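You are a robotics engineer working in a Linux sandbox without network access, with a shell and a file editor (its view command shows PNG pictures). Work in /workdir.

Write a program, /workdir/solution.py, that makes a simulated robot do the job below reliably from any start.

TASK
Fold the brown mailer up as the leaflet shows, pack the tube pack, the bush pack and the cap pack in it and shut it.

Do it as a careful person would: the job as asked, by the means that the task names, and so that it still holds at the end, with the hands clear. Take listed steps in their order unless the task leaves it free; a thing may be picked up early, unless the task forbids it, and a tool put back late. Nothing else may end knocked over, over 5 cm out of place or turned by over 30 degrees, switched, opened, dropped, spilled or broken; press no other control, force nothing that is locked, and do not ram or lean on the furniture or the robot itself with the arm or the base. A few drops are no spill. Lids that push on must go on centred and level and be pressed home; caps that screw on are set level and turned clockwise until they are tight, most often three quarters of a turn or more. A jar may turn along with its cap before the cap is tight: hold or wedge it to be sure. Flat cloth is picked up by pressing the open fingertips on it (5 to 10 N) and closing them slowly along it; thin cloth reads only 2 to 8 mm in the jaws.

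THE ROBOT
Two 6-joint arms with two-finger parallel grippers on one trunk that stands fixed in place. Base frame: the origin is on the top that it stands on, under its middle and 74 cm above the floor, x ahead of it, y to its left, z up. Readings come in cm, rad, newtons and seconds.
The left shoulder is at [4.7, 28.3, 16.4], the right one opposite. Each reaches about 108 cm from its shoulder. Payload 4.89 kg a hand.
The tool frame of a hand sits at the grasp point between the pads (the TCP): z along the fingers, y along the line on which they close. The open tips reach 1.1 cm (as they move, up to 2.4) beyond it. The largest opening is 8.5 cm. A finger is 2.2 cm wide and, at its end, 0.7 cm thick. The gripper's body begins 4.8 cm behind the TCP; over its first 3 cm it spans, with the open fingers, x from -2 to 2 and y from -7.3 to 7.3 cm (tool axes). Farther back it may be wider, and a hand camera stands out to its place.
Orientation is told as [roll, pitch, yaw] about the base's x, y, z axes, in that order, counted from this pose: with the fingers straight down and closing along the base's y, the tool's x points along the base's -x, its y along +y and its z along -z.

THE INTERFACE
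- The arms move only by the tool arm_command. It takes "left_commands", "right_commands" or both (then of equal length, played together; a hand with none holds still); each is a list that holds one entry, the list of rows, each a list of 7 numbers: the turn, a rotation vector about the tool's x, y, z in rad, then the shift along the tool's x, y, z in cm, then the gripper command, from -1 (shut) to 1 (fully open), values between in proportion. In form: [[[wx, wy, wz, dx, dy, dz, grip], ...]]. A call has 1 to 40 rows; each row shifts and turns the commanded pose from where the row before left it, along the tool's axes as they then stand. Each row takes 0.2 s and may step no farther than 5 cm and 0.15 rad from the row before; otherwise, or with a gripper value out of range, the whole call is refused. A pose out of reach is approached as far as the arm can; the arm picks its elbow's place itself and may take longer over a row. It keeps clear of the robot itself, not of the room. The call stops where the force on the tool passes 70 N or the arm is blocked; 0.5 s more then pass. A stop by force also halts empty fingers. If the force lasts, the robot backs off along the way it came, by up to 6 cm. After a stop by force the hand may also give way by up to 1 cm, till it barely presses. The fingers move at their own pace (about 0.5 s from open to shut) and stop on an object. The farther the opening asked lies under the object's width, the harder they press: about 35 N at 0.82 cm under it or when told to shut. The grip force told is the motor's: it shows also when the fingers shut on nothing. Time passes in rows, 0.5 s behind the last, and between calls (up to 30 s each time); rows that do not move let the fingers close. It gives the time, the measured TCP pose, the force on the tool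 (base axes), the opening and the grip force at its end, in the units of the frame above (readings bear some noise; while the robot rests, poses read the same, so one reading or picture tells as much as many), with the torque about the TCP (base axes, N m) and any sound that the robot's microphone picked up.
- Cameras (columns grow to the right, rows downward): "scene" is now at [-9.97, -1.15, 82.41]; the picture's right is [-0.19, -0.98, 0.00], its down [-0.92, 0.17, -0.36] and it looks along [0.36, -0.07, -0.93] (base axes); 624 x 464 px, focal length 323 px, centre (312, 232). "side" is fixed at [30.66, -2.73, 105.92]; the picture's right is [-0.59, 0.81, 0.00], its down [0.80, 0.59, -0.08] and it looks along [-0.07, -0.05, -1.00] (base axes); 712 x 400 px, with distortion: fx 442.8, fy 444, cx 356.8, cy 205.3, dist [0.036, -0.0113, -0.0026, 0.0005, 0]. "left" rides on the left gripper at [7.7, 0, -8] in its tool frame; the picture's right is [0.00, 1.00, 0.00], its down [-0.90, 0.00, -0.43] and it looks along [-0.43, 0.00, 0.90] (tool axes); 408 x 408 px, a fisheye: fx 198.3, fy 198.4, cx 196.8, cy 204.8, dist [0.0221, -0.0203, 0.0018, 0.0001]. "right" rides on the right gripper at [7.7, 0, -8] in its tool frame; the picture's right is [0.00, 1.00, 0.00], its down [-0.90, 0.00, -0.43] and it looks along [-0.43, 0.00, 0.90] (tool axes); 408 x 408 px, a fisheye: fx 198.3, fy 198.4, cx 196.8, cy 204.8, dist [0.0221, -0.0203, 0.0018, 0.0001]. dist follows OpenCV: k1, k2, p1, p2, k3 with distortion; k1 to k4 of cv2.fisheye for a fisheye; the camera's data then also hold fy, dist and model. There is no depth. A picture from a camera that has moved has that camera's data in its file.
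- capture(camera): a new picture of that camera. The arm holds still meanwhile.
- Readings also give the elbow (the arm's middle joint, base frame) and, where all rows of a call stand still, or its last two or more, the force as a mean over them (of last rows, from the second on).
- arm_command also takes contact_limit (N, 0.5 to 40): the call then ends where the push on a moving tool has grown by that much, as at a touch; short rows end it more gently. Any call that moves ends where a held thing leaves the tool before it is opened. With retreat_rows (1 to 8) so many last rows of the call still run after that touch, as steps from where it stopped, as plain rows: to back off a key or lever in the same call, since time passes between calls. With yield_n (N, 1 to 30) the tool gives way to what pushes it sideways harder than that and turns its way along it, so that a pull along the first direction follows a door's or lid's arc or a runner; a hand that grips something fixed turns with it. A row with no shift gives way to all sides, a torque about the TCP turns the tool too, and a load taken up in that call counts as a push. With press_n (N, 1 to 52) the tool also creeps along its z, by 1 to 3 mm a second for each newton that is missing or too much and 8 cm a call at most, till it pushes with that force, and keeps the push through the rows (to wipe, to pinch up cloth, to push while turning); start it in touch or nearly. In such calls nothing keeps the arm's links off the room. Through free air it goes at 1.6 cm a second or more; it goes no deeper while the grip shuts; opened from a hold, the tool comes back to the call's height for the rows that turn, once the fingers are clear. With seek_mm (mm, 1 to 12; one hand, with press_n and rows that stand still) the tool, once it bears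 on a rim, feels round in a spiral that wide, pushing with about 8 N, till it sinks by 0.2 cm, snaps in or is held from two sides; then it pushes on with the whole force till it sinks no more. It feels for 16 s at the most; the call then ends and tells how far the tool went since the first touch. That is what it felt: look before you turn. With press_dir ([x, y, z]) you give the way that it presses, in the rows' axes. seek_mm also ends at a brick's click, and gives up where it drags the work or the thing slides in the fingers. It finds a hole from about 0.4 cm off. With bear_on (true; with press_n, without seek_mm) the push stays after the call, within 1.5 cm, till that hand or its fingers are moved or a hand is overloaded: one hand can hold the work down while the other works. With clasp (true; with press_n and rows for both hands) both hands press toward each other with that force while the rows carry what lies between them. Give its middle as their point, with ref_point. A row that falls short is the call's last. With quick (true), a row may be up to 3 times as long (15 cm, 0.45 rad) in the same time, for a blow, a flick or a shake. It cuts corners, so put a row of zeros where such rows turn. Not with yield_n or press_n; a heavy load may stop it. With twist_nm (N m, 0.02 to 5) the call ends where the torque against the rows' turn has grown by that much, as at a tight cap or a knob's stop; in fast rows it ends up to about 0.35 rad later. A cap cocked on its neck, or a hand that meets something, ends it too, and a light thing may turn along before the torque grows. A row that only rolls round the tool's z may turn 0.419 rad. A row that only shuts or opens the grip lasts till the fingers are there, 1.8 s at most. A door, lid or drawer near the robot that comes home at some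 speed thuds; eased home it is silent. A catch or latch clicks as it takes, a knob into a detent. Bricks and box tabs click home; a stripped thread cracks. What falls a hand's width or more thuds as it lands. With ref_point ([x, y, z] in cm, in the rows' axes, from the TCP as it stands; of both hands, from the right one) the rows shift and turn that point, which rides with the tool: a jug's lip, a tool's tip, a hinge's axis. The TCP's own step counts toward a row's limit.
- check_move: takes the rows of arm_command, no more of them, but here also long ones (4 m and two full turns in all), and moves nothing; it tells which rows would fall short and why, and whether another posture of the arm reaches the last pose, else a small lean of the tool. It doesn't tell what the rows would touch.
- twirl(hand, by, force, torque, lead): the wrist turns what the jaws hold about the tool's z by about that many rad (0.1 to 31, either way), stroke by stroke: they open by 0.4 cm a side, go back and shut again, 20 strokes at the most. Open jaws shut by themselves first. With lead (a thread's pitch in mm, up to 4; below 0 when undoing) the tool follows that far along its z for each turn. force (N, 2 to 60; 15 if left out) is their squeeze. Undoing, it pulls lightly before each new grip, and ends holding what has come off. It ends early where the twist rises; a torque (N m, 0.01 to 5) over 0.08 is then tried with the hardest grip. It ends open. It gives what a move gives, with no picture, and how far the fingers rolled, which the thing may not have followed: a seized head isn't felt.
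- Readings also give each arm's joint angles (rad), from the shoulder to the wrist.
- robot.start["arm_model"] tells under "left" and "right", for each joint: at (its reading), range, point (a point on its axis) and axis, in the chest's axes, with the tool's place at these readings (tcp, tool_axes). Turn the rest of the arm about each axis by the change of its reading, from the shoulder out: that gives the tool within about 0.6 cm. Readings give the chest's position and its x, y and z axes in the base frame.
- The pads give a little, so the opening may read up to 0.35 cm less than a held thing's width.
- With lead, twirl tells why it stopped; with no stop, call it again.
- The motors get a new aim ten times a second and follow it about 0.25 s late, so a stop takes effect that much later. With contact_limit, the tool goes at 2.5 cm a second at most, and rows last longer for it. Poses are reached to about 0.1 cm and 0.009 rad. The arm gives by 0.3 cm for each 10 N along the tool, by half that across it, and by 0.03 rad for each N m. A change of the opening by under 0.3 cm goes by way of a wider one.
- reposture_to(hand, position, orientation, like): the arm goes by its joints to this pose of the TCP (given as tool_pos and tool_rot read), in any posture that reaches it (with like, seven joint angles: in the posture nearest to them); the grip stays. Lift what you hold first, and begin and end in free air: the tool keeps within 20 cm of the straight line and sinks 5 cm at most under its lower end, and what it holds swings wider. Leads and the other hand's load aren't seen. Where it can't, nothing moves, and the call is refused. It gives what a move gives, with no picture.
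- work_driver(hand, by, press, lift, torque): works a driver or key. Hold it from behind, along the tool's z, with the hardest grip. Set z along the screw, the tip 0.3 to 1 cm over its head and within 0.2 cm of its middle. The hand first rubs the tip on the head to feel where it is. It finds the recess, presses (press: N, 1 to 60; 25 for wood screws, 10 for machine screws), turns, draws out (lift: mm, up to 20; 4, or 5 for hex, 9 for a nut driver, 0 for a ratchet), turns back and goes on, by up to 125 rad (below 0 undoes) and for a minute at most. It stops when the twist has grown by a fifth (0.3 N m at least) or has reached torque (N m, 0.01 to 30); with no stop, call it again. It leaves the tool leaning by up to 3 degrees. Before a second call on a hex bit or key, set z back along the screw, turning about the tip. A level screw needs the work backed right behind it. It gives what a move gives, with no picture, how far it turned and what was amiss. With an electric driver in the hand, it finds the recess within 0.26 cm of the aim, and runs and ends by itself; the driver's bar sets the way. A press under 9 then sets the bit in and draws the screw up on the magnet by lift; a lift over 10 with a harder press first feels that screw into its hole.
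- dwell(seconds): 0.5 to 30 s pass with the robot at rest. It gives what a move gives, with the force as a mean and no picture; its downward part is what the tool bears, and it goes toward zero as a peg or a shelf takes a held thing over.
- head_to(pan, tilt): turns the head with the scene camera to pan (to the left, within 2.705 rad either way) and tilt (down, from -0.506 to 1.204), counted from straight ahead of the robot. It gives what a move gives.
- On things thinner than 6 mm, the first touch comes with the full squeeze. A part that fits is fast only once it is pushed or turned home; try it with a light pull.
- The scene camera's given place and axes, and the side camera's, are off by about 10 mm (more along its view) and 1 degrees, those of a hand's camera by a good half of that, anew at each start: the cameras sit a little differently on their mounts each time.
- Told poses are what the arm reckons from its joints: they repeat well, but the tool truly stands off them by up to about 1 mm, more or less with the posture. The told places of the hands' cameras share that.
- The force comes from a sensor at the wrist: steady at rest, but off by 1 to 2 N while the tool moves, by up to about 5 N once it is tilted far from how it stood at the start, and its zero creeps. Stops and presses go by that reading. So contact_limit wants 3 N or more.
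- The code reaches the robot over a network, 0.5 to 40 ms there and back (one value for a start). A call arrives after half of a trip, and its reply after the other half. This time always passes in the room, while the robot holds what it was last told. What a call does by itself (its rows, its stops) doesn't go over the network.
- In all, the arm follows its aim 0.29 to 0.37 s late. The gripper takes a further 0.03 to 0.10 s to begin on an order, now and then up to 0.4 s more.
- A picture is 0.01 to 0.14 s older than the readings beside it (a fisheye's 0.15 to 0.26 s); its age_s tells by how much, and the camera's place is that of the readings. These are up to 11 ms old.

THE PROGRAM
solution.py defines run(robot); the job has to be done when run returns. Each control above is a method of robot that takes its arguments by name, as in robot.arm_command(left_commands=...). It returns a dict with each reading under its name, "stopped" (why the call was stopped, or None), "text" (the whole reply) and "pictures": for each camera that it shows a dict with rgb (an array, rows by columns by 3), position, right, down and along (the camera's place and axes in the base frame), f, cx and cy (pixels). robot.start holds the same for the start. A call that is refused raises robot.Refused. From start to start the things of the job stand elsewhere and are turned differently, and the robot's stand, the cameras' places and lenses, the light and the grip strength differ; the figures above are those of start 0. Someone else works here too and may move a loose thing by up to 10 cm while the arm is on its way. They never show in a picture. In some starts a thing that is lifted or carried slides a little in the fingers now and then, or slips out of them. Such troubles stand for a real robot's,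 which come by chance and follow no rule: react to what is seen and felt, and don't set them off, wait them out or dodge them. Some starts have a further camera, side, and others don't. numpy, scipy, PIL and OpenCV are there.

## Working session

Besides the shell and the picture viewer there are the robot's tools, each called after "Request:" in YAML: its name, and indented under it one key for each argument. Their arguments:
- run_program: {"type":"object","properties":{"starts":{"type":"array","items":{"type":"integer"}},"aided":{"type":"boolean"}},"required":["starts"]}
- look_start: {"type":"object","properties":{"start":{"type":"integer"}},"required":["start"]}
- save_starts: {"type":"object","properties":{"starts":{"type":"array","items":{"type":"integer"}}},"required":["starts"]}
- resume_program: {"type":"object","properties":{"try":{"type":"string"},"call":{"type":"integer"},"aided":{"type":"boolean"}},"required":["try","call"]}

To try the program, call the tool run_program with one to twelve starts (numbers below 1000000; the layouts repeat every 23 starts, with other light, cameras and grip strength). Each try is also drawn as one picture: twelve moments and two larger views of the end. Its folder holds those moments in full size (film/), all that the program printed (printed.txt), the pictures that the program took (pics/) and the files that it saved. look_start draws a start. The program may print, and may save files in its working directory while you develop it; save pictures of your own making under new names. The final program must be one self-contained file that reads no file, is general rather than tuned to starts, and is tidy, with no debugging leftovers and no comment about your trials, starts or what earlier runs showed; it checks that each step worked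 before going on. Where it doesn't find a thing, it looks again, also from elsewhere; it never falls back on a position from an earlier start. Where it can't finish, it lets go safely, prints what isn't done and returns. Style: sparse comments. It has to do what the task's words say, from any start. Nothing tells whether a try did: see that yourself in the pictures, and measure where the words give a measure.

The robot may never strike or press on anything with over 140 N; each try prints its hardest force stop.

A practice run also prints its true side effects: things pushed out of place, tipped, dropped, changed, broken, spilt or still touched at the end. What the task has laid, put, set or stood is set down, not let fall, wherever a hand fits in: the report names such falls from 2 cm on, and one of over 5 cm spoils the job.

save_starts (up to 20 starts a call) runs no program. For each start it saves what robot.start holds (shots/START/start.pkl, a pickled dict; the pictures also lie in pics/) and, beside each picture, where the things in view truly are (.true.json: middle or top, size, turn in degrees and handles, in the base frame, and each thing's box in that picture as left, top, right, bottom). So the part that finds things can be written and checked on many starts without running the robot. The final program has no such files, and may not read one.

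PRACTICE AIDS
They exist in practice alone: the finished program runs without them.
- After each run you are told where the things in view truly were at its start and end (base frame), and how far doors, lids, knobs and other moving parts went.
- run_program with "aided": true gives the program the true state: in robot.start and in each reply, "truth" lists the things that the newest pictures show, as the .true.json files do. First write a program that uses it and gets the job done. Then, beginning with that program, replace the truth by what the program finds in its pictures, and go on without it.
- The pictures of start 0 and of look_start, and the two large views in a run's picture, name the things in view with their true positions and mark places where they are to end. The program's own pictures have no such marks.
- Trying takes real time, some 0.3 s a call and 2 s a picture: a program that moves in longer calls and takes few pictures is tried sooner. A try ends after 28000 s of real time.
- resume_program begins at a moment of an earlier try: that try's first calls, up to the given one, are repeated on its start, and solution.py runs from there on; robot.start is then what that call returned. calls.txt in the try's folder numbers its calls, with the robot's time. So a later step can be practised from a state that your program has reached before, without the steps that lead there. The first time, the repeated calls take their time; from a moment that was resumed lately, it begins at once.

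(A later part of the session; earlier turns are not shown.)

```bash
cd /workdir/src; sed -n 1,480p job.py
```

```text
# ---------------------------------------------------------------- the job

WORK, MIDWAY, NEAR = 29.5, 23, 17.5
PARKS = np.array([(38, 30, 30), (58, 30, 40), (50, 54, 36), (34, 78, 36), (8, 86, 36)], float)
GATES = np.array([(33, 24), (38, 38), (20, 21)], float)
SLOTS = {'tube': (0, -0.3), 'bush': (4.3, -1.1), 'cap': (4.3, -1.1)}


def hand(m):
    """Side m = 1 of the mailer belongs to the left hand, m = -1 to the right."""
    return 'left' if m > 0 else 'right'


def land(pose):
    """The last of the way down to the hard table top, slowly."""
    return [shifted(pose, d * UP) for d in (0.3, 0.22, 0.15, 0.1, 0.05, 0)]


def placed(state):
    return state['x'], state['y'], state['yaw']


Grip = namedtuple('Grip', 'cost cam tilt along width fits_box')


def grips(name):
    """Ways to hold a pack: the side that the camera is over, the wrist's tilt away from it, the place along the pack."""
    length, width, _ = PACKS[name]
    kinds = [(0, 0, width), (180, 0, width)]
    kinds += [(cam, along, width) for cam in (0, 180) for along in (-4, 4)] if length > 7.5 else [(90, 0, length), (270, 0, length)]
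    return sorted(Grip(0.01 * abs(tilt) + 0.2 * (i > 1), cam, tilt, along, held, abs(tilt) < 20 and held == width)
                  for tilt in (0, 15, -15, 30, -30, 45) for i, (cam, along, held) in enumerate(kinds))


def outline(name, pack):
    shape = box(*PACKS[name])
    return shape.place(pack, shape.rim, shape.owner)


def park_pose(h, i=0):
    return PARKS[i] * (1, SIDE[h], 1), DOWN, 1


def way_out(h, pose, around):
    """From a pose to the nearest park, straight up or else by a gate: the room left, that park and the way."""
    options, (x, y, z) = [], pose[0]
    for gate in ((x, y), *GATES * (1, np.sign(y))):
        i = int(np.linalg.norm(PARKS[:, :2] * (1, SIDE[h]) - gate, axis=1).argmin())
        way = [pose, (A(*gate, z), *pose[1:]), (A(*gate, max(z, 30)), *pose[1:]), park_pose(h, i)]
        options.append((min(path_margin(h, way, around, -3), 1.5), i, way))
        if options[-1][0] >= min(1.5, margin(h, pose, around) - 0.1):
            break
    return max(options, key=lambda o: o[0])


class Folder:
    """The folding moves. Poses are given in the mailer's frame, mirrored for m = -1."""

    def __init__(self, robot):
        self.robot, self.bot = robot, Bot(robot)
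        self.eyes = Eyes(robot, self.bot)
        self.state, self.holds, self.clicks = {}, {}, {1: 0, -1: 0}
        self.retry, self.looked, self.home = 0, None, False

    def at(self, u, v, z, cam, az=0, lean=0, pitch=0, gap=0, m=1, where=None):
        """Fingertips at a point, the hand's camera towards cam, its wrist leaning towards az and pitched to the front."""
        if m < 0:
            u, cam, az = -u, 180 - cam, 180 - az
        x, y, yaw = where or placed(self.state)
        M, (c, s) = rot(UP, yaw), cs(az)
        R = M @ rot((-s, c, 0), lean) @ rot(X, pitch) @ rot(UP, cam + 180) @ DOWN
        return by_tips(A(x, y, 0) + M @ A(u, v, z), R, gap)

    def angle(self, crease):
        return self.state.get(crease, 0)

    def swung(self, pose, v, z, angle):
        """A pose turned forward about a line along the mailer."""
        x, y, yaw = placed(self.state)
        M = rot(UP, yaw)
        pivot, Q = A(x, y, 0) + M @ A(0, v, z), rot(M @ X, angle)
        return pivot + Q @ (pose[0] - pivot), Q @ pose[1], pose[2]

    def look(self, *unsure):
        """Bring the mailer's state up to date, unless an arm hides it; gives how far it has moved."""
        if self.looked is self.bot.last and not unsure:
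            return 0
        self.views, before = self.eyes.views(), A(*placed(self.state))
        match, state = track_mailer(self.views, self.state, unsure)
        if not unsure and overlap(self.views, self.state)[1] < (400 if match < 0.7 else 150):
            return 0
        if match < 0.55:
            raise Stuck('the mailer is not seen as expected')
        self.state, self.looked = state, self.bot.last
        return np.abs(wrap(A(*placed(state)) - before) * (1, 1, 0.3)).max()

    def approach(self, plan, z):
        """Take the hands to the poses that plan() gives, again if the mailer is no longer where it was."""
        for _ in range(3):
            self.bot.move({h: self.bot.over(h, pose, z) for h, pose in plan().items()})
            moved = self.look()
            if moved < 1:
                return
            if moved > 2.5:
                break
        raise Stuck('the mailer has moved')

    def park(self, left=0, right=0):
        """Hands go from park to park in the order of the list."""
        ways = {}
        for h, i in (('left', left), ('right', right)):
            _, j, way = way_out(h, self.bot.cmd[h], keep_off(other(h), self.bot.cmd[other(h)]))
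            ways[h] = way[1:] + [park_pose(h, k) for k in range(i, j, 1 if j > i else -1)][::-1]
        self.bot.move(ways)

    def free(self, *hands):
        for h in hands:
            if h in self.holds:
                self.holds.pop(h)()

    def withdraw(self, h, back=8):
        p, R, _ = self.bot.pose(h)
        grip = jaws(self.bot.opening(h) + 2.2)
        self.bot.go(h, [(p, R, grip)] * 2 + [(p - back * R[:, 2], R, grip)], step=3)

    def off_centre(self):
        x, y, yaw = placed(self.state)
        return not -1.2 < x - WORK < 2.8 or abs(y) > 2 or abs(wrap(yaw - 90)) > 7

    # ---- lifting a flat panel by its edge

    def edge(self, hinge, out, r, m=1):
        """Poses of a finger's flat side on a panel's edge, by the panel's angle and the push in cm."""
        def pose(a, push, z=0.0):
            c, s = cs(a)
            u, v = A(*hinge) + A(*cs(out)) * (r * c + 1.1 - push + 0.2 * s)
            return self.at(u, v, z + (r - 0.008 * a) * s, out, m=m)
        return pose

    def lift(self, h, edge, stiff=True):
        bot, force = self.bot, 14 + 3 * self.retry
        bot.go(h, [edge(0, 2.2, 1)])
        bot.go(h, [edge(0, 2.2, 0.05)] * 2, step=0.3)
        z = self.ground = bot.pose(h)[0][2] - tip_len(-1) - 0.34
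        push, outward = force / 30, unit(edge(0, 0)[0] - edge(0, 1)[0])
        bot.go(h, [edge(0, 2.2, 0.7), edge(0, -0.8, 0.7)])
        bot.go(h, land(edge(0, -0.8, z)) + [edge(0, push, z)] * 2, step=0.12)
        for _ in range(4 if stiff else 0):
            felt = bot.force(h) @ outward
            if felt > 0.8 * force:
                break
            push += (force - felt) / 30 if felt > 3 else 0.45
            bot.go(h, [edge(0, push, z)] * 2, step=0.12)
        bot.go(h, [edge(a, push + 0.002 * a, z) for a in (*np.arange(1.5, 16, 2), *range(18, 89, 5))])

    def raise_flat(self, choices):
        """Pin the blank with one hand and lift a panel with the other. A choice is (crease, edge, pin point, pin camera)."""
        bot, plan = self.bot, {}

        def option(w, choice, lean):
            crease, edge, point, cam = choice
            pin = lambda z: self.at(*point, z, cam, *lean)
            room = [margin(w, edge(*x), capsules(other(w), pin(0))) for x in ((0, -1), (88, 0))] + [margin(other(w), pin(0))]
            return min(*room, 4) + 0.1 * np.minimum(room, 4).sum(), w, crease, edge, pin

        def hover():
            leans = [(0, 0)] + [(az, 12) for az in (20, 160, 90, 270)]
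            _, *plan['best'] = max((option(*o) for o in product(SIDE, choices, leans)), key=lambda o: o[0])
            w, _, edge, pin = plan['best']
            return {other(w): pin(2), w: edge(0, 2.2, 2)}

        self.approach(hover, 14)
        w, crease, edge, pin = plan['best']
        bot.go(other(w), [pin(1), pin(-1), pin(-1)], step=0.3)
        self.lift(w, edge)
        bot.move({w: [edge(88, -3), edge(88, -7.5), edge(88, -7.5, 6)], other(w): [pin(-1), pin(-1), pin(12)]}, step=3)
        self.state[crease] = 42

    # ---- moving the mailer by a raised panel

    def handle(self, hinge, out, cam):
        """Poses of the jaws round an upright panel, by the distance beyond its crease and the TCP's height."""
        def pose(d=0, z=3.6, gap=0, where=None):
            return self.at(*(A(*hinge) + d * A(*cs(out))), z - tip_len(jaws(gap)), cam, gap=gap, where=where)
        return pose

    def grab(self, h, G, idle=0):
        bot = self.bot
        self.approach(lambda: {h: G(2.4, 9.5, 8.5), other(h): park_pose(other(h), idle)}, max(13, self.height() + 4))
        bot.go(h, [G(2.4, 3.2, 8.5)], step=3)
        bot.go(h, [G(2.1, 3.2, 5.5), G(1.1, 3.3, 3), G(0, 3.5), G(0, 3.5), G()], step=0.6)
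        self.check_pinch(h)

    def check_pinch(self, h):
        if self.bot.opening(h) < 0.12:
            raise Stuck('the jaws hold no card')

    def drag(self, h, G, *places):
        self.bot.go(h, [G(where=where) for where in places], step=1.5, turn=0.06)
        self.state.update(zip(('x', 'y', 'yaw'), places[-1]))
        self.check_pinch(h)

    def drop_handle(self, h, G):
        self.bot.go(h, [G(1.6, 3.4, 5.5), G(2.4, 3.2, 8.5), G(2.4, 3.2, 8.5), G(2.4, 10, 8.5)], step=2)

    def height(self):
        return MAILER.place(self.state, MAILER.rim, MAILER.owner)[:, 2].max()

    def front_handle(self, m):
        return self.handle((5 * m, -5.9), 270, 90 - 90 * m)

    def front_side(self):
        """The side whose hand takes the front wall most easily."""
        return max((1, -1), key=lambda m: margin(hand(m), self.front_handle(m)(2.4, 3.2, 8.5)))

    def square_way(self, x):
        now = placed(self.state)
        return (max(now[0], min(x, 32)), *now[1:]), (x, 0, 90)

    def centre(self):
        if not self.off_centre():
            return
        if self.clicks[1]:
            return self.square_up(WORK)
        m = self.front_side()
        G = self.front_handle(m)
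        self.free(*SIDE)
        self.grab(hand(m), G)
        self.drag(hand(m), G, *self.square_way(WORK + (1.3 if self.angle('front') < 70 else 0)))
        self.drop_handle(hand(m), G)
        self.look()

    # ---- turning a blank that lies with its lid away from the robot

    def turn_way(self, m):
        """Places of the blank while side flap m goes round by the front."""
        yaw = self.state['yaw']
        sweep = (90 - yaw) % 360 - (360 if m < 0 else 0)
        return [(17 + 8.7 * cs(a)[1], aside - 8.7 * cs(a)[0], a) for a, aside in np.linspace((yaw, 4 * m), (yaw + sweep, 0), 18)]

    def raise_handle(self):
        def reach(m):
            return max(min(margin(h, self.at(u, 0, 0, 0, m=m)) for u in (17.5, 25)) for h in SIDE)

        m = max((1, -1), key=reach)
        self.raise_flat([(('inner', m), self.edge((16.83, v), 0, 6.87, m), (m * u, v), cam)
                         for v, u, cam in product((0, -1.3, 1.3), (8, 4, 0, -4), (0, 90, 180, 270))])

    def turn_round(self):
        m = max((1, -1), key=lambda m: self.angle(('inner', m)))
        way, options = self.turn_way(m), []
        for h, cam in product(SIDE, (90, 270)):
            G = self.handle((17.51 * m, 0), 90 - 90 * m, cam)
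            poses = [G(2.4, 3.2, 8.5)] + [G(where=where) for where in way]
            options.append((path_margin(h, poses, keep_off(other(h), park_pose(other(h), 1))), h, G))
        _, h, G = max(options, key=lambda o: o[0])
        self.grab(h, G, 1)
        self.drag(h, G, *self.turn_way(m))
        self.drop_handle(h, G)
        self.look()
        press = lambda u, z: self.at(u, 0, z, 90, m=m)
        self.bot.go(h, [press(19.5, 9), press(19.5, 4), press(22, 1.5), press(22.5, 0.2), press(22.5, 0.2)], step=1)
        self.bot.wait(6)
        self.bot.go(h, [press(22.5, 10)])
        self.state['inner', m] = 10
        self.park()

    # ---- front and back walls

    def raise_front(self):
        self.raise_flat([('front', self.edge((u, -5.9), 270, 6.5), (u, v), cam)
                         for u, v, cam in product((-6, -3.5, 3.5, 6), (2, 4.3), (0, 180))])

    def raise_back(self):
        """Crease the back wall by pinning it down and swinging the base over it."""
        m = self.front_side()
        bot, w, h, G = self.bot, hand(m), hand(-m), self.front_handle(m)
        self.grab(w, G)
        self.drag(w, G, *self.square_way(36.5))
        pin = lambda z, v=11.3: self.at(5, v, z, 90, 80, 32, m=-m)
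        bot.go(h, bot.over(h, pin(1.2), 14 + self.angle('back') / 3))
        bot.go(h, [pin(-0.1)] * 2, step=0.3)

        def swing(a):
            lean, (c, s) = np.interp(a, [70, 140], [0, 30]), cs(a)
            return self.at(5, 5.9 - 11.8 * c + 1.15 * cs(lean)[1], 0.15 + 11.8 * s + 1.15 * cs(lean)[0], 0, 90, lean, m=m)

        bot.go(w, [swing(a) for a in range(0, 121, 5)])
        bot.go(h, [pin(2, 13), self.at(13, 19, 5, 90, 80, 25, m=-m), self.at(15, 19, 18, 90, m=-m),
                   self.at(26, 4, 24, 90, m=-m)], step=3)
        bot.go(w, [swing(a) for a in range(125, 141, 5)])
        bot.wait(5)
        bot.go(w, [swing(a) for a in range(140, -1, -5)])
        self.state['back'] = 66
        self.drag(w, G, (WORK + 1.3, 0, 90))
        self.drop_handle(w, G)
        self.state.update(x=WORK, front=46)

    def pin_flap(self, m):
        """Pin the flat side flap m with two fingertips; the other hand waits over the other side."""
        bot, h, pin = self.bot, hand(m), lambda z, gap=6.8: self.at(16.3, 1.3 * (m > 0), z, 270, gap=gap, m=m)
        self.free(other(h))
        self.centre()
        if h not in self.holds:
            self.approach(lambda: {h: pin(2), other(h): self.at(17, -4, 12, 0, m=-m)}, 16)
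            bot.go(h, [pin(1), pin(-0.9), pin(-0.9)], step=0.3)
            self.holds[h] = lambda: bot.go(h, [pin(0.3), pin(0.8, 7.4), pin(12, 7.4)], step=3)
            self.look()
        if bot.force(h)[2] < 20:
            bot.go(h, [shifted(bot.cmd[h], UP * (bot.force(h)[2] - 33) / 30)] * 2, step=0.3)

    def set_front(self):
        """Fold the front wall well past upright, so that it springs back to upright."""
        bot, w = self.bot, 'right'
        self.pin_flap(1)

        def push(a):
            c, s = cs(a)
            if a < 90:
                return self.at(-3, -6.6 - 6.4 * c - 0.15 * s, max(0.5, 6.5 * s - 1.8), 180)
            return self.at(-3, -6.4 - 5 * c - 0.15 * s, 0.15 + 5 * s - 0.15 * c, 180)

        bot.go(w, bot.over(w, push(15), 11))
        bot.go(w, [push(a) for a in (*range(40, 151, 10), 154, 154)])
        bot.wait(5)
        bot.go(w, [push(a) for a in (*range(144, 59, -12), 60)] + [shifted(push(60), 6 * UP), self.at(-17, -4, 12, 180)])
        self.state.update({'front': 85, ('front ear', 1): -10, ('front ear', -1): -10})

    # ---- ears and side walls

    def back_ear(self, m):
        bot, w = self.bot, hand(m)
        self.pin_flap(-m)

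        def push(a):
            (c, s), gap = cs(a), np.interp(a, [0, 90, 130], [8.5, 4.5, 2.5])
            v = 6.05 - 4.2 * s + np.interp(a, [60, 110], [0, 0.4]) - gap / 2
            return self.at(11.3 + 4.2 * c + 0.15 * s, v, np.interp(a, [30, 90], [1.4, 2.3]), 0,
                           np.interp(a, [80, 130], [0, -50]), 12, gap=gap, m=m)

        behind = lambda u, v, z: self.at(u, v - 4.25, z, 0, 0, 12, gap=8.5, m=m)
        bot.go(w, bot.over(w, behind(17.5, 7, 9), 12) + [behind(16.5, 9.3, 4), behind(15.3, 9.3, 1.5)], step=4)
        bot.go(w, [push(a) for a in (*range(0, 91, 15), 100, 115, 130, 130)], step=1.5)
        bot.wait(3)
        away = [self.at(16, v, z, 0, gap=4, m=m) for v, z in ((-0.5, 3), (-1.5, 10))]
        bot.go(w, [push(a) for a in range(115, 59, -18)] + away, step=2)
        self.state.update({'back': 61, ('back ear', m): 73})

    def front_ear(self, m):
        bot, w = self.bot, hand(m)
        self.pin_flap(-m)

        def twist(a, gap=0.5, z=2.8, dv=0):
            c, s = cs(a)
            return self.at(10 + 4.2 * c, -5.9 + 4.2 * s + dv, z, a, gap=gap, m=m)

        first = int(max(0, self.angle(('front ear', m))))
        bot.go(w, bot.over(w, twist(first, 5, 8.5, -1), 9) + [twist(first, 5, dv=-1), twist(first, 2.5, dv=-0.5)], step=4)
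        bot.go(w, [twist(first)] + [twist(a) for a in (*range(first, 150, 8), 152)])
        bot.wait(4)
        bot.go(w, [twist(a) for a in range(144, 87, -8)] + [twist(88, 2), twist(88, 2), twist(88, 2, 9),
                                                           self.at(19, -2, 12, 0, m=m)])
        self.state['front ear', m] = 86

    def steady(self, m):
        """Hold the mailer by its other side while side m is creased."""
        if m > 0:
            self.pin_flap(-1)
        else:
            self.square_up(WORK)

    def crease_inner(self, m):
        self.steady(m)
        bot, w, edge = self.bot, hand(m), self.edge((16.83, -1.5), 0, 6.87, m)
        bot.go(w, bot.over(w, edge(0, 2.2, 6), 11))
        self.lift(w, edge, self.angle(('inner', m)) < 5)

        def push(a):
            c, s = cs(a)
            return self.at(18.2 + 4.8 * c + 0.15 * s, -1.7, 0.15 + 4.8 * s - 0.15 * c, 0, m=m)

        bot.go(w, [self.at(19.5, -1.6, 6, 0, m=m)] + [push(a) for a in (*range(90, 146, 11), 150, 150)], step=2)
        bot.go(w, [self.at(u, -1.7, z, 0, m=m) for u, z in ((16, 5), (19, 5), (23.2, 4.5))], step=2)
        self.state['inner', m] = 73

    def crease_outer(self, m):
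        self.steady(m)
        bot, w, edge, z = self.bot, hand(m), self.edge((10.33, -1), 0, 7.33, m), self.ground
        push = 0.35 + 0.2 * self.retry
        bot.go(w, bot.over(w, self.at(23.2, -1, 4.5, 0, m=m), 0) + [self.at(23.2, -1, 1, 0, m=m), edge(0, -1, z + 0.5)], step=2)
        bot.go(w, land(edge(0, -0.8, z)) + [edge(0, push, z)] * 2, step=0.12)
        bot.go(w, [edge(a, push + 0.002 * a, z) for a in (*np.arange(1.5, 16, 2), *range(18, 89, 5))])
        bot.go(w, [edge(88, -2), edge(88, -7), edge(88, -7, 5)], step=3)
        self.state['outer', m] = 42

    def hold_lid(self):
        """The right hand draws the lid forward and holds it, and with it the back wall, upright."""
        def pose(v, z, gap=8.5, pitch=0):
            return self.at(-4.5, v - gap / 2, z, 180, pitch=pitch, gap=gap)

        def leave():
            way = [pose(6.2, 20.5, 0, 4), pose(8.3, 20.5, 4), pose(8.3, 20.5, 4), pose(8.3, 27, 4), self.at(-22, -1, 26, 180)]
            self.bot.go('right', way, step=3)

        self.free('right')
        self.centre()
        self.approach(lambda: {'right': pose(21.5, 24)}, 28)
        way = [(21.5, 17.5), (17, 17.5), (13, 19.5), (6.5, 20.5), (6.5, 20.5, 6), (6.5, 20.5, 3.5), (6.5, 20.5, 1.5),
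               (6.35, 20.5, 0), (6.35, 20.5, 0), (6.2, 20.25, 0, 4), (6.2, 20.25, 0, 4)]
        self.bot.go('right', [pose(*x) for x in way], step=2)
        self.check_pinch('right')
        self.state['back'] = 86
        self.look()
        return leave

    def roll(self, m):
        """Roll the inner wall over the ears, keep it loosely between the pads and seat its tabs with the palm."""
        bot, w = self.bot, hand(m)
        leave_lid = self.hold_lid() if m > 0 else self.steady(m)

        def P(u, z, lean=0, gap=0.9, finger=1, v=2.5):
            (c, s), half = cs(lean), finger * max(gap, 1) / 2
            return self.at(u - half * c, v, z + half * s + 0.9, 90, 0, lean, 33, gap, m)

        def seat(u, gap, v):
            press = lambda z: P(u, z, 0, gap, v=v)
            bot.go(w, [press(1.7)] * 2 + [press(0.3)] * 2 + [press(0)] * 2 + [press(-0.3)] * 2, step=0.2)
            depth = -0.3 - np.clip((46 - bot.force(w)[2]) / 30, 0, 1.2)
            bot.go(w, [press(depth)] * 3, step=0.1)
            bot.go(w, [press(1.7)], step=1)

        lead = lambda *x: P(*x, finger=-1)
        bot.go(w, bot.over(w, lead(17.5, 13, 15, 7.5), 14) + [lead(17.5, 9.3, 20, 7.5)])
        bot.go(w, [lead(12.5, 9.3, 33, 7.5), lead(11.3, 8.3, 35, 7.5)] + [lead(10.5, 7.5, 35, gap) for gap in (7.5, 6.3, 5.1, 4.1)]
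               + [P(12.1, 5.1, 35, 4.1), P(10.6, 5.1, 30, 4.6), P(10.55, 4.9, 15, 4.2), P(10.55, 4.5, 0, 3.7)], step=1, turn=0.1)
        bot.heard = ''
        bot.go(w, [P(10.5, z, 0, gap) for z, gap in ((3.8, 2.9), (3.3, 2.2), (2.5, 1.6), (1.7, 1.6), (1.7, 0.7))], step=0.4)
        for u, gap, v in ((10.5, 0.7, 2.5), (10.5, 0.5, 3.3), (10.65, 1.2, 1.8), (10.4, 0.7, 2.5)):
            if bot.heard.count('click') < 2:
                seat(u, gap, v)
        if 'click' in bot.heard:
            seat(10.5, 1.3, 2.5)
        bot.go(w, [P(10.5, 1.7, 0, 2.5)] * 3)
        self.clicks[m] = bot.heard.count('click')
        if not self.clicks[m]:
            self.state.update({('outer', m): 48, ('top', m): 33, ('inner', m): 75})
            raise Stuck('the tabs did not click')
        self.state.update(finished(m))
        if m > 0:
            self.hold_wall()
            leave_lid()
        else:
            bot.go(w, [self.wall_pose(m, 3, back) for back in (0, 0, 8)], step=3)

    def wall_pose(self, m, gap, back=0):
        return self.at(10, -0.35 * back, 3 + back, 90, pitch=20, gap=gap, m=m)

    def hold_wall(self):
        self.bot.go('left', [self.wall_pose(1, gap) for gap in (3, 1.5, 0.5, 0.5)], step=2)
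        self.holds['left'] = lambda: self.withdraw('left')
        if self.bot.opening('left') < 0.65:
            raise Stuck('the jaws do not hold the side wall')

    def square_up(self, x):
        """Hold the finished side wall with the left hand, with the mailer square in front of the robot."""
        if 'left' not in self.holds:
            self.park()
            self.approach(lambda: {'left': self.wall_pose(1, 4, 8)}, 16)
            self.bot.go('left', [self.wall_pose(1, 4)], step=2)
            self.hold_wall()
        now = A(*placed(self.state))
        if np.abs((now - (x, 0, 90)) * (1, 1, 0.3)).max() > 0.6:
            (p, R, grip), Q = self.bot.cmd['left'], rot(UP, 90 - now[2])
            self.bot.go('left', [(A(x, 0, 0) + Q @ (p - now * (1, 1, 0)), Q @ R, grip)], step=1, turn=0.06)
            self.state.update(x=x, y=0, yaw=90)
            self.look()

    # ---- lid
```

```bash
cd /workdir/src; sed -n 480,1000p job.py
```

```text
    # ---- lid

    def fold_tuck(self):
        bot, w = self.bot, 'right'
        self.square_up(MIDWAY)

        def twist(a, gap=0.5, back=0):
            return self.swung(self.at(-3 - 0.6 * back, 7.6, 20.6 + 0.8 * back, 180, 180, 36, gap=gap), 7.6, 18, a - 6)

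        first = int(max(0, self.angle('tuck')))
        bot.go(w, bot.over(w, twist(first + 6, 8.5, 7), 27) + [twist(first + 6, 8.5)])
        bot.go(w, [twist(first + 6, 4), twist(first, 1.5), twist(first)] + [twist(a) for a in (*range(first, 110, 8), 112)])
        bot.wait(2)
        bot.go(w, [twist(a) for a in range(104, 63, -8)] + [twist(62, 2.5), twist(62, 2.5), twist(62, 2.5, 8),
                                                           self.at(-18, -6, 24, 180, pitch=30, gap=2.5)])
        self.state['tuck'] = 62

    def fold_wings(self):
        """Both hands turn the wings in, bring the mailer near and lower the lid till they are inside; the left holds on."""
        bot, first = self.bot, np.clip(self.angle('lid') - 5, -5, 16)

        def wing(m, a, gap=0.5, lid=first, back=0, lean=25):
            a, out = max(a, np.clip(self.angle(('wing', m)), 0, 60)), 4 + 0.5 * back
            pose = self.at(9.2 + out * cs(a)[0], 6.45 - out * cs(a)[1], 13.25 + 0.9 * back, 180 - a, -a, lean, gap=gap, m=m)
            return self.swung(pose, 6.45, 6.65, lid)

        def both(way, **pace):
            bot.move({hand(m): [wing(m, *x) for x in way] for m in (1, -1)}, **pace)

        def leave(m):
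            way = [wing(m, 92, 2.4, 46)] * 3 + [wing(m, 92, 2.4, 46, 4, 17)]
            bot.go(hand(m), way + [shifted(way[-1], A(0, 4 * m, 4)), self.at(21, -7, 20, 90, pitch=30, m=m)], step=3)

        hover = lambda: {hand(m): wing(m, 0, 6, first, 5) for m in (1, -1)}
        if min(margin(h, pose) for h, pose in hover().items()) < 2:
            self.square_up(WORK)
        self.free(*SIDE)
        self.approach(hover, 22)
        both([(0, gap) for gap in (6, 3, 1.5, 0.5, 0.5)] + [(a,) for a in (*range(0, 97, 8), 100)] + [(97, 0)] * 3, step=3)
        self.state.update({('wing', m): 89 for m in (1, -1)})
        for h in SIDE:
            self.check_pinch(h)
        self.state.update(x=NEAR, y=0, yaw=90)
        both([(97, 0)], step=1.5, turn=0.06)
        both([(np.interp(lid, [25, 40, 46], [97, 95, 92]), 0, lid) for lid in np.linspace(first, 46, 11)], step=3)
        self.holds['left'] = lambda: leave(1)
        self.state['lid'] = 51
        leave(-1)

    def shut(self):
        """Two fingertips, one on the lid and one on the tuck, steer the tuck inside the front wall."""
        bot, w, h = self.bot, 'right', 'left'

        def straddle(lid, tuck=66, wider=0):
            way = lambda a: A(-cs(a)[1], cs(a)[0])
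            pitch = lid + tuck / 2 - 90
            v, z = A(6.3, 6.65) + 11.47 * way(lid) - 4 * cs(tuck / 2)[1] * way(pitch)
            return self.at(-2, v, z, 180, pitch=pitch, gap=8 * cs(tuck / 2)[0] + 0.3 + wider)

        def press(lid, gap=7.5):
            c, s = cs(lid)
            return self.at(-2, 6.3 - 7.5 * s + 0.15 * c - gap / 2, 6.8 + 7.5 * c + 0.15 * s, 180, gap=gap)

        def gently(way, limit, step=1):
            bot.go(w, way, step=step, turn=0.08, contact_limit=limit)
            if bot.last['stopped']:
                raise Stuck('the lid is jammed')

        if self.angle('lid') < 40:
            self.fold_wings()
        self.approach(lambda: {w: shifted(straddle(32), 4 * UP)}, 24)
        bot.go(w, [straddle(32)])
        bot.go(w, [straddle(a) for a in range(34, 53, 3)], step=0.25, contact_limit=6)
        lid = min(range(32, 53), key=lambda a: np.linalg.norm(straddle(a)[0] - bot.cmd[w][0]))
        self.free(h)
        stop = lambda v, z: self.at(8, v, z, 0, 80, 24)
        bot.go(h, bot.over(h, stop(10, 6), 22) + [stop(8, 4), stop(7.3, 3)], step=4)
        gently([straddle(*x) for x in ((max(lid, 46), 72), (max(lid, 48), 90), (53, 105), (56, 110), (61, 110), (67, 108))]
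               + [press(68, 6), press(70)], 15)
        gently([press(a) for a in (80, 88, 92, 92)], 25, 0.4)
        self.state.update(lid=94, tuck=85)
        self.home = bot.force(w)[2] < 11
        bot.wait(8)
        bot.go(w, [press(a) for a in (88, 80, 60)], step=0.4)
        bot.move({w: [press(40), self.at(-20, -3, 16, 180, gap=8.5)], h: [stop(10, 14), self.at(20, -3, 16, 0, gap=8.5)]})


class Job(Folder):
    """Finds the things, moves the packs and takes the steps in their order."""

    def __init__(self, robot):
        super().__init__(robot)
        self.packs, self.failed, self.todo = {}, [], 'find the mailer'

    def survey(self):
        """Look at the flat blank from two sides; its outline also tells how the cameras sit."""
        bot, mounts = self.bot, self.eyes.mounts
        self.robot.head_to(pan=0, tilt=1.2)
        for _ in range(3):
            bot.move({h: bot.over(h, (A(30, 17 * m, 30), DOWN, -1), 40) for h, m in SIDE.items()})
            first = self.eyes.views()
            bot.move({h: [self.at(22, -33, 20, 0, 300, 15, m=m, where=(0, 0, 90))] for h, m in SIDE.items()})
            self.views = first + self.eyes.views()
            match, self.state = track_mailer(self.views, {}, mounts=mounts)
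            shift = A(*placed(track_mailer(self.views[3:4], self.state)[1])) - placed(track_mailer(first[:1], self.state)[1])
            if match > 0.75 and np.abs(shift[:2]).max() < 0.6:
                self.packs = {name: find_pack(name, self.views) for name in PACKS}
                return
            for mount in mounts.values():
                mount[:] = 0
        raise Stuck('the flat blank is not seen')

    def seek(self, name):
        """Look for a pack all over the table, from one place after another."""
        self.free(*SIDE)
        self.park()
        for x, y, i in ((38, 30, 0), (30, 14, 0), (42, 50, 1), (34, 78, 2)):
            self.bot.move({h: [(A(x, y * m, 34), DOWN, -1)] for h, m in SIDE.items()})
            self.packs[name] = find_pack(name, self.eyes.views())
            if self.packs[name]:
                break
        self.park()
        if not self.packs[name]:
            raise Stuck('the %s pack is not seen' % name)
        self.packs[name]['z'] = 0.3 * self.inside(name)

    # ---- packs

    def local(self, name):
        """A pack's outline in the mailer's frame."""
        P = outline(name, self.packs[name]) - (self.state['x'], self.state['y'], 0)
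        return (P @ rot(UP, self.state['yaw']))[:, :2]

    def inside(self, name):
        return bool(self.clicks[-1] and self.packs[name] and (np.abs(self.local(name).mean(0)) < (9.5, 5.9)).all())

    def packed(self, name):
        return self.inside(name) and np.abs(self.local(name)[:, 0]).max() < 9.1 and self.local(name)[:, 1].min() > -5

    def obstacles(self, name, state=None):
        P = MAILER.place(state or self.state, MAILER.fill[:, :3], MAILER.fill[:, 3].astype(int))
        found = [(p, p, 0.9) for p in P[P[:, 2] > 2]]
        for neighbour, pack in self.packs.items():
            if pack and neighbour != name and not self.inside(neighbour):
                length, width, _ = PACKS[neighbour]
                middle, half = A(pack['x'], pack['y'], -0.5), A(*cs(pack['yaw']), 0) * (length - width) / 2
                found.append((middle - half, middle + half, width / 2))
        return found

    def grasp(self, pack, grip, gap, back=0):
        z = pack['z'] + 0.35 + 1.1 * abs(cs(grip.tilt)[1])
        p, R, _ = self.at(grip.along, 0, z, grip.cam, grip.cam + 180, grip.tilt, gap=grip.width, where=placed(pack))
        return p - back * R[:, 2], R, jaws(gap)

    def plan_carry(self, name, goals):
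        """The way to take a pack to one of the goals that has most room for its cost, or None."""
        pack, around, best = self.packs[name], self.obstacles(name), (-99, None)
        lid = [(p, p, 0) for p in MAILER.place(self.state, MAILER.rim, MAILER.owner) if p[2] > 12]
        needed = lambda cost: max(best[0] + cost, -0.3)
        for grip, idle, h in product(grips(name), range(len(PARKS)), SIDE):
            cost = grip.cost + 0.1 * idle + self.failed.count((name, h, grip))
            if needed(cost) >= 1.5 or pack['z'] and not grip.fits_box:
                continue
            near = around + keep_off(other(h), park_pose(other(h), idle))
            hover, grasp = self.grasp(pack, grip, 8.5, 12 if pack['z'] else 8), self.grasp(pack, grip, grip.width + 2.6)
            room = min(1.5, margin(h, hover, near), 1.5 if pack['z'] else margin(h, grasp, near))
            if needed(cost) >= room:
                continue
            entry, start, way_in = way_out(h, hover, near)
            for (i, goal), turn, route in product(enumerate(goals), (0, 180, -180), range(len(GATES) + 2)):
                extra = cost + 0.02 * i + 0.7 * (goal['z'] < goals[0]['z']) + 0.1 * (route > 0) + 0.9 * (route > len(GATES))
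                if needed(extra) >= min(room, entry) or goal['z'] and not grip.fits_box:
                    continue
                goal = {**goal, 'yaw': pack['yaw'] + wrap(goal['yaw'] - pack['yaw'], 180) + turn}
                end = self.grasp(goal, grip, 6)
                end = gaps(capsules(h, end)[:8], lid).min() + 0.2 if goal['z'] else margin(h, shifted(end, 10 * UP), near)
                if end > needed(extra):
                    least = min(room, entry, end, path_margin(h, self.carry_way(pack, goal, grip, route), near, needed(extra)))
                    if least > needed(extra):
                        best = least - extra, (h, grip, goal, route, way_in[::-1], {h: start, other(h): idle})
        return best[1]

    def carry_way(self, pack, goal, grip, route):
        """Low over the table (route 0), by one of the gates, or high; it ends above the goal."""
        x, y, _ = placed(self.state)
        side, high = np.sign(pack['y'] - y), route > len(GATES)
        lift = 28 if high else 9.5 if pack['z'] else 2.6
        stops = [(*placed(pack), lift)]
        if 0 < route and not high:
            stops.append((*GATES[route - 1] * (1, side), pack['yaw'], lift))
        if not goal['z']:
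            stops.append((*placed(goal), lift))
        else:
            if lift < 9:
                stops += [(x + 3, y + 23 * side, goal['yaw'], z) for z in (lift, 9.3)]
            stops += [(goal['x'] + 2, goal['y'], goal['yaw'], z) for z in (max(lift, 9.3), 9.3)]
        places = stops[:1]
        for a, b in zip(stops, stops[1:]):
            places += list(np.linspace(a, b, int(abs(b[2] - a[2]) / 15) + 2)[1:])
        return [self.grasp(dict(zip(('x', 'y', 'yaw', 'z'), place)), grip, grip.width - 1.2) for place in places]

    def find_again(self, name, h):
        """Look at a pack from above. False if it or the mailer is no longer where it was."""
        before, moved = self.packs[name], self.look()
        pack = find_pack(name, self.own_view(h), before, 4, 4)
        if pack and np.hypot(pack['x'] - before['x'], pack['y'] - before['y']) < 2:
            pack['yaw'] = before['yaw'] + wrap(pack['yaw'] - before['yaw'], 180)
            self.packs[name] = pack
            return abs(pack['yaw'] - before['yaw']) < 20 and moved < 1
        self.packs[name] = None if before['z'] else find_pack(name, self.views, before, 13, 13)
        return False

    def checked_plan(self, name, goals):
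        """Park the hands for the best plan that the robot itself finds within reach."""
        pack = self.packs[name]
        for _ in range(5):
            plan = self.plan_carry(name, goals)
            if not plan:
                break
            h, grip, goal, route, way_in, parks = plan
            self.park(**parks)
            self.failed.append((name, h, grip))
            way = self.carry_way(pack, goal, grip, route)
            if self.bot.reaches(h, [*way_in, self.grasp(pack, grip, 7), *way[::2], self.grasp(goal, grip, 5)]):
                return plan[:-1]
        return None

    def slide(self, name):
        """Draw a pack that no grip can take away from the arm's base, with a fingertip on its top."""
        bot, pack, around, options = self.bot, self.packs[name], self.obstacles(name), []
        taken = self.taken(name, MAILER.place(self.state, MAILER.rim, MAILER.owner))

        def place(az, d):
            return {**pack, 'x': pack['x'] + d * cs(az)[0], 'y': pack['y'] + d * cs(az)[1]}

        def tip(az, d, z, gap=0):
            return self.at(0, 0, PACKS[name][2] + z, az + 180, az, 40, gap=gap, where=(*placed(place(az, d))[:2], 0))

        for az, h, idle in product(range(0, 360, 20), SIDE, (0, 1, 3)):
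            x, y, _ = placed(place(az, 8))
            if not pack['z'] and -3 < x < 32 and 14 < abs(y) < 60 and all(taken(place(az, d)) > 0.7 for d in (2, 5, 8)):
                near = around + keep_off(other(h), park_pose(other(h), idle))
                entry, start, way_in = way_out(h, tip(az, 4, 7, 8.5), near)
                if min(entry, path_margin(h, [way_in[0], tip(az, 0, 0), tip(az, 8, 0), tip(az, 8, 7)], near)) > -0.3:
                    options.append((np.hypot(x - 6, abs(y) - 42) - idle, az, h, way_in[::-1], {h: start, other(h): idle}))
        if not options:
            raise Stuck('the %s pack is out of reach' % name)
        _, az, h, way_in, parks = max(options, key=lambda o: o[0])
        self.park(**parks)
        bot.go(h, way_in)
        if not self.find_again(name, h):
            raise Stuck('something has moved')
        pack = self.packs[name]
        bot.go(h, [tip(az, 2, 4), tip(az, 0, 1.2), tip(az, 0, 1.2)], step=2)
        bot.go(h, [tip(az, 0, -0.2)], step=0.3, contact_limit=5)
        start = shifted(bot.cmd[h], -0.25 * UP)
        bot.go(h, [start, start, shifted(start, 8 * A(*cs(az), 0))], step=0.5)
        bot.go(h, [tip(az, 8, 2), tip(az, 8, 7, 8.5)], step=2)
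        self.packs[name] = place(az, 8)
        self.find_again(name, h)
        self.park()

    def carry(self, name, goals):
        bot = self.bot
        self.free(*SIDE)
        plan = self.checked_plan(name, goals)
        if not plan:
            return self.slide(name)
        h, grip, goal, route, way_in = plan
        bot.go(h, way_in)
        if not self.find_again(name, h):
            self.failed.pop()
            raise Stuck('something has moved')
        pack, width = self.packs[name], grip.width
        gap = width + (1.2 if pack['z'] else 2.6)
        way = self.carry_way(pack, goal, grip, route)

        def put_back():
            i = min(range(len(way)), key=lambda i: np.linalg.norm(way[i][0] - bot.cmd[h][0]))
            bot.go(h, way[i::-1], step=2.5, turn=0.1)
            self.lower(h, self.grasp(pack, grip, width - 1.2))
            self.release(h, width)

        bot.go(h, [self.grasp(pack, grip, gap, back) for back in (8, 8, 2.5)], step=3)
        bot.go(h, [self.grasp(pack, grip, gap)], step=0.5, contact_limit=10)
        self.packs[name] = None
        if bot.cmd[h][0][2] > self.grasp(pack, grip, gap)[0][2] + 0.7:
            raise Stuck('a finger has landed on the %s pack' % name)
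        bot.go(h, [(*bot.cmd[h][:2], jaws(width + more)) for more in (0.5, -0.3, -1.2, -1.2, -1.2)])
        self.holds[h] = put_back
        for part in filter(None, (way[:1], way[1:-3], way[-3:])):
            bot.go(h, part, step=2.5, turn=0.1)
            if bot.opening(h) < width - 0.8:
                del self.holds[h]
                raise Stuck('the %s pack is not in the jaws' % name)
        if self.lower(h, self.grasp(goal, grip, width - 1.2)) > 1.9:
            raise Stuck('something is in the way of the %s pack' % name)
        del self.holds[h]
        self.release(h, width)
        self.packs[name] = goal
        self.failed.pop()
        if goal['z']:
            self.inspect(h)
        else:
            self.find_again(name, h)
            self.park()

    def lower(self, h, pose):
        """Down to a pose or to the first touch; gives the height that is left."""
        bot = self.bot
        bot.go(h, [shifted(pose, UP * min(7, bot.cmd[h][0][2] - pose[0][2]))], step=1.5)
        bot.go(h, [shifted(pose, -0.25 * UP)], step=0.5, contact_limit=7)
        return bot.cmd[h][0][2] - pose[0][2]

    def release(self, h, width):
        p, R, _ = self.bot.cmd[h]
        self.bot.go(h, [(p + z * UP, R, jaws(width + 0.6)) for z in (0.1, 0.1, 0.1, 3)], step=1)
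        self.bot.go(h, [shifted(self.bot.cmd[h], 7 * UP)], step=2.5)

    def own_view(self, h):
        return [v for v in self.views if v.name == h]

    def swept(self):
        """Points of the table over which the blank and the hands are still to pass."""
        if self.clicks[-1]:
            return grid(WORK, 0, 12, 17, 1)
        places = [placed(self.state)]
        if abs(wrap(places[0][2] - 90)) > 60:
            places += self.turn_way(1) + self.turn_way(-1)[::-1] + [(25.7, 0, 90)]
        places += [(max(places[-1][0], 32), *places[-1][1:]), (36.5, 0, 90), (WORK - 4, 0, 90)]
        points = [grid(WORK + 1, 0, 5, 27.5, 1)]
        for a, b in zip(np.array(places), np.array(places[1:])):
            for f in np.linspace(0, 1, 7):
                where = a + f * A(*(b - a)[:2], wrap(b[2] - a[2]))
                points.append(MAILER.place(dict(zip(('x', 'y', 'yaw'), where)), MAILER.rim[::2], MAILER.owner[::2]))
        return np.vstack(points)

    def taken(self, name, points):
        """Gives the distance of a pack at any place from these points and from the other packs."""
        others = [outline(n, p) for n, p in self.packs.items() if n != name and p]
        tree = cKDTree(np.vstack([points] + others)[:, :2])
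        return lambda place: tree.query(outline(name, place)[:, :2])[0].min()

    def spots(self, name):
        """Free places beside the work at which a hand reaches a pack easily."""
        taken, side = self.taken(name, self.swept()), np.sign(self.packs[name]['y'])
        spots = [dict(x=x, y=y * m, z=0, yaw=90) for x, m in product((31.8, 25), (side, -side))
                 for y in np.arange(24, 50 - PACKS[name][0] / 2, 1.5)]
        return [s for s in spots if taken(s) > 2.8][::2]

    def clear_away(self, name):
        if not self.packs[name]:
            self.seek(name)
        if not self.out_of_way(name):
            self.carry(name, self.spots(name))

    def out_of_way(self, name):
        if not self.packs[name]:
            return False
        now, least = (cKDTree(P[:, :2]).query(outline(name, self.packs[name])[:, :2])[0].min()
                      for P in (MAILER.place(self.state, MAILER.rim, MAILER.owner), self.swept()))
        return least > np.clip(now - 0.2, 0.6, 1.2)

    def slots(self, name):
        """The places on the mailer's floor that are farthest from the packs in it."""
        u, v = SLOTS[name]
        places = [self.at(m * u, v, 0, 0)[0] for m in (1, -1)]
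        places = [dict(x=x, y=y, z=0.3, yaw=self.state['yaw']) for x, y, _ in places]
        others = [A(*placed(self.packs[n])[:2]) for n in ('bush', 'cap') if n != name and self.inside(n)]
        return [max(places, key=lambda p: np.linalg.norm(placed(p)[:2] - others[0]))] if others else places[:1 + (u > 0)]

    def inspect(self, h):
        """Look into the mailer from above for the packs that are not known to lie outside."""
        names = [name for name in PACKS if self.inside(name) or not self.packs[name]]
        self.bot.go(h, self.bot.over(h, self.at(-4, -3, 13, 0, gap=8.5, m=SIDE[h]), 14))
        self.look()
        for name in names:
            self.packs[name] = find_pack(name, self.own_view(h), {**self.state, 'z': 0.3}, 4.9, 7.7)

    def pack(self, name):
        self.centre()
        if not self.packs[name]:
            self.free(*SIDE)
            self.park()
            self.inspect('left')
        if not self.packs[name]:
            self.seek(name)
        if not self.packed(name):
            self.carry(name, self.slots(name) + ([] if self.inside(name) else self.spots(name)))

    def leaves_room(self, name):
        return self.inside('bush') or not self.inside(name) or self.local(name)[:, 1].mean() > 3

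    def push_back(self, name):
        """Slide a pack along the floor to the back wall."""
        bot = self.bot
        h = min(SIDE, key=lambda h: abs(bot.cmd[h][0][1]))
        edge = self.local(name)
        tips = lambda v, z, pitch=0: self.at(edge[:, 0].mean(), v, z, 270, pitch=pitch, gap=4)
        first = max(edge[:, 1].min() - 1.7, -4.4)
        bot.go(h, bot.over(h, tips(first, 9), 14) + [tips(first, 4)], step=3)
        bot.go(h, [tips(first, 0.8)], step=0.5, contact_limit=7)
        last = 4.75 - PACKS[name][1]
        bot.go(h, [tips(last, 0.9, 16), tips(last - 1, 0.9, 14)], step=0.5)
        bot.go(h, [tips(-2, 11, 8)], step=3)
        self.inspect(h)

    # ---- the sequence

    def back_off(self):
        """Let go of everything and take the hands clear."""
        bot = self.bot
        for h in sorted(SIDE, key=lambda h: (h in self.holds, -bot.cmd[h][0][2])):
            if h in self.holds:
                self.free(h)
            elif bot.cmd[h][0][2] < 28:
                self.withdraw(h)
        self.park()

    def step(self, words, action, done, *unsure):
        """Do something until a look shows that it is done."""
        self.todo, why = words, None
        for self.retry in range(6):
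            try:
                if why:
                    self.back_off()
                    self.look(*unsure)
                why = None
                if not done():
                    action()
                    self.look(*unsure)
                if done():
                    return
            except Stuck as trouble:
                why = trouble
        raise Stuck(why or 'it did not hold')

    def fold(self, words, action, crease, least, most, *args):
        self.step(words, lambda: action(*args), lambda: least < self.angle(crease) < most, crease)

    def run(self):
        self.survey()
        for name in PACKS:
            self.step('move the %s pack aside' % name, lambda: self.clear_away(name), lambda: self.out_of_way(name))
        faces_away = lambda: abs(wrap(self.state['yaw'] - 90)) < 60
        flaps = ('inner', 1), ('inner', -1)
        self.step('lift a flap', self.raise_handle, lambda: faces_away() or max(map(self.angle, flaps)) > 20, *flaps)
        self.step('turn the blank round', self.turn_round, faces_away)
        self.fold('raise the front wall', self.raise_front, 'front', 20, 110)
        self.fold('raise the back wall', self.raise_back, 'back', 45, 110)
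        self.fold('set the front wall upright', self.set_front, 'front', 70, 102)
        for m in (-1, 1):
            self.fold('turn in a back ear', self.back_ear, ('back ear', m), 55, 130, m)
            self.fold('turn in a front ear', self.front_ear, ('front ear', m), 60, 130, m)
        for m in (1, -1):
            self.fold('crease an inner wall', self.crease_inner, ('inner', m), 55, 130, m)
            self.fold('raise a side wall', self.crease_outer, ('outer', m), 30, 130, m)
            self.step('roll a side wall over the ears', lambda: self.roll(m), lambda: self.clicks[m])
        for name in (*PACKS, *PACKS):
            self.step('pack the %s pack' % name, lambda: self.pack(name), lambda: self.packed(name))
            self.step('push the tube pack to the back', lambda: self.push_back('tube'), lambda: self.leaves_room('tube'))
        wings = ('wing', 1), ('wing', -1)
        self.fold('fold the tuck flap', self.fold_tuck, 'tuck', 40, 130)
        self.step('fold the wings in and shut the lid', self.shut, lambda: self.home and self.angle('lid') > 80, 'lid', *wings)
        self.park()


def run(robot):
    job = Job(robot)
    try:
        job.run()
    except (Stuck, robot.Refused) as trouble:
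        print('Not done: %s (%s), nor the steps after it.' % (job.todo, trouble))
        try:
            job.back_off()
        except (Stuck, robot.Refused):
            print('The hands could not be taken fully clear.')
```

```bash
cd /workdir; F='^#[0-9]+ [a-z_]+\+[0-9]+( [lr]( op[0-9.]+)?)+ *$'; awk '/== fold the tuck/,0' runs/060_start247/log.txt | cut -c1-260; ls runs/060_start247 runs/060_start247/film
```

```text
== fold the tuck flap try 0 #325 t=553
#326 park+6 l r   
#327 square_up+4 l   
#331 look 37 q0.83 err 0.01,0.25,0.2   
#332 square_up+5 l   
#333 hold_wall+1 l op0.97 @29.8,0.1,90   
#334 square_up+10 l op0.97 @23.1,0.0,91   
#338 look 38 q0.84 err 0.10,0.17,-0.3   
#339 fold_tuck+8 r   
   MARGIN fold_tuck+9 right 18 19 0.2 [20.  -4.3 16.8]
#340 fold_tuck+9 r F2,0,7 op0.28 TU=109   
   MARGIN fold_tuck+11 right 0 17 0.2 [20.  -4.3 16.8]
#342 fold_tuck+11 r TU=61   
#346 look 39 q0.87 err -0.10,0.11,-0.3 TU 15/61 ?TU=15 
== fold the tuck flap try 1 #346 t=586
#347 fold_tuck+8 r   
#349 fold_tuck+9 r F2,-3,1 TU=108   
#351 fold_tuck+11 r e-0.2,-0.1,0.3 TU=62   
#355 look 40 q0.87 err -0.11,0.10,-0.1 TU 8/62 ?TU=8 
== fold the tuck flap try 2 #355 t=603
#356 fold_tuck+8 r TU=78   
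#357 fold_tuck+9 r F3,-3,2 LI=-1 TU=135   
#359 fold_tuck+11 r LI=2 TU=76   
#363 look 41 q0.87 err -0.11,0.11,-0.2 TU 60/76 ?TU=60 
== fold the wings in and shut the lid try 0 #363 t=618
#364 square_up+10 l op0.97 @29.4,-0.1,90   
#368 look 42 q0.86 err -0.16,0.13,-0.6 TU 60/76  
#369 withdraw+3 l T+=86   
#370 fold_wings+20 l r   
#374 look 43 q0.84 err -0.32,0.15,-0.4 TU 60/76  
#375 fold_wings+21 l F-3,2,5 op0.28 r F2,0,6 op0.32 @29.7,0.2,91 LI=-2 TU=68 W+=99 W-=96   
#376 fold_wings+26 l op0.32 r op0.32 @18.9,0.0,90 LI=5   
#377 fold_wings+27 l op0.32 r F2,-1,6 op0.32 @17.7,0.0,91 W+=92 W-=92   
#378 leave+2 r LI=50 W-=88   
#379 shut+21 r   
#383 look 44 q0.90 err 0.18,0.14,-0.4   
#384 shut+22 r   
   STOP stopped in row 15 (right hand): the force on the tool changed by as much as was asked; the
#385 shut+23 r   
#386 leave+2 l W+=88   
#387 shut+27 l   
#388 gently+1 r op7.64 @18.3,0.0,91 BA=89 LI=65 TU=76   
#389 gently+1 r e-0.1,0.0,0.3 F-4,-2,12 op7.88 LI=84 TU=44   
#391 shut+34 r LI=67 TU=61   
#392 shut+35 r l   
#396 look 45 q0.89 err 0.66,0.06,3.2  ?LI=53 ?W+=90 ?W-=90 
== fold the wings in and shut the lid try 1 #396 t=687
#397 shut+21 r   
#401 look 46 q0.85 err 0.88,0.11,0.7 LI 56/67 TU 77/61  
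#402 shut+22 r   
#403 shut+23 r   
#404 shut+27 l @18.7,0.0,91   
#405 gently+1 r @18.3,-0.1,87 LI=70 TU=76   
#406 gently+1 r e-0.0,-0.1,0.4 F-3,-3,12 op7.84 LI=85 TU=41   
#408 shut+34 r LI=72 TU=59   
#409 shut+35 r l   
#413 look 47 q0.90 err 0.04,0.04,0.6  ?LI=55 ?W+=90 ?W-=90 
== fold the wings in and shut the lid try 2 #413 t=723
#414 shut+21 r   
#418 look 48 q0.83 err 0.43,0.06,2.7 LI 59/72 TU 78/59  
#419 shut+22 r   
#420 shut+23 r   
#421 shut+27 l   
#422 gently+1 r T-=88   
#423 gently+1 r e0.1,-0.0,0.4 F-3,-3,11 op7.88 LI=85 TU=46 I+=94   
#425 shut+34 r LI=74 TU=59   
#426 shut+35 r l   
#430 look 49 q0.88 err 0.49,0.06,2.9  ?LI=58 ?W+=90 ?W-=90 
== fold the wings in and shut the lid try 3 #430 t=760
#431 shut+21 r   
#435 look 50 q0.83 err 0.62,0.06,3.0 LI 60/74 TU 79/59  
#436 shut+22 r   
#437 shut+23 r   
#438 shut+27 l   
#439 gently+1 r   
#440 gently+1 r e0.0,-0.0,0.4 F-3,-3,11 op7.88 LI=85 TU=45   
#442 shut+34 r LI=74 TU=59   
#443 shut+35 r l I-=92   
#447 look 51 q0.89 err 0.49,0.04,3.1  ?LI=58 ?W+=90 ?W-=90 
== fold the wings in and shut the lid try 4 #447 t=796
#448 shut+21 r   
#452 look 52 q0.83 err 0.80,0.09,1.4 LI 61/74 TU 80/59  
#453 shut+22 r   
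#454 shut+23 r   
#455 shut+27 l LI=65   
#456 gently+1 r @18.1,-0.1,85 FR=90 LI=72 TU=74   
#457 gently+1 r e0.1,-0.0,0.4 F-3,-4,11 op7.80 LI=85 TU=53   
#459 shut+34 r LI=73 TU=59   
#460 shut+35 r l   
#464 look 53 q0.88 err 0.46,0.03,2.4  ?LI=58 ?W+=90 ?W-=90 
== fold the wings in and shut the lid try 5 #464 t=832
#465 shut+21 r   
#469 look 54 q0.83 err 0.53,0.06,2.4 LI 59/73 TU 80/59  
#470 shut+22 r   
#471 shut+23 r   
#472 shut+27 l   
#473 gently+1 r   
#474 gently+1 r e-0.1,0.0,0.3 F-2,-2,11 op7.84 LI=85 TU=53   
#476 shut+34 r LI=74 TU=59   
#477 shut+35 r l   
#481 look 55 q0.87 err 0.44,0.01,2.8  ?LI=59 ?W+=90 ?W-=90 
   STUCK it did not hold
FAILED fold the wings in and shut the lid
#482 withdraw+3 l   
#483 withdraw+3 r   
#484 park+6 l r   
real 1720
runs/060_start247:
at011.pkl
at027.pkl
at048.pkl
at066.pkl
at074.pkl
at082.pkl
at101.pkl
at109.pkl
at121.pkl
at129.pkl
at157.pkl
at169.pkl
at177.pkl
at192.pkl
at211.pkl
at246.pkl
at255.pkl
at277.pkl
at303.pkl
at325.pkl
at346.pkl
at355.pkl
at363.pkl
at396.pkl
at413.pkl
at430.pkl
at447.pkl
at464.pkl
calls.txt
film
film.png
log.txt
look00.pkl
look01.pkl
look02.pkl
look03.pkl
look04.pkl
look05.pkl
look06.pkl
look07.pkl
look08.pkl
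look09.pkl
look10.pkl
look11.pkl
look12.pkl
look13.pkl
look14.pkl
look15.pkl
look16.pkl
look17.pkl
look18.pkl
look19.pkl
look20.pkl
look21.pkl
look22.pkl
look23.pkl
look24.pkl
look25.pkl
look26.pkl
look27.pkl
look28.pkl
look29.pkl
look30.pkl
look31.pkl
look32.pkl
look33.pkl
look34.pkl
look35.pkl
look36.pkl
look37.pkl
look38.pkl
look39.pkl
look40.pkl
look41.pkl
look42.pkl
look43.pkl
look44.pkl
look45.pkl
look46.pkl
look47.pkl
look48.pkl
look49.pkl
look50.pkl
look51.pkl
look52.pkl
look53.pkl
look54.pkl
look55.pkl
pics
printed.txt
solution.py

runs/060_start247/film:
00_0s.png
01_83s.png
02_142s.png
03_280s.png
04_389s.png
05_487s.png
06_553s.png
07_631s.png
08_687s.png
09_760s.png
10_800s.png
11_876s.png
```

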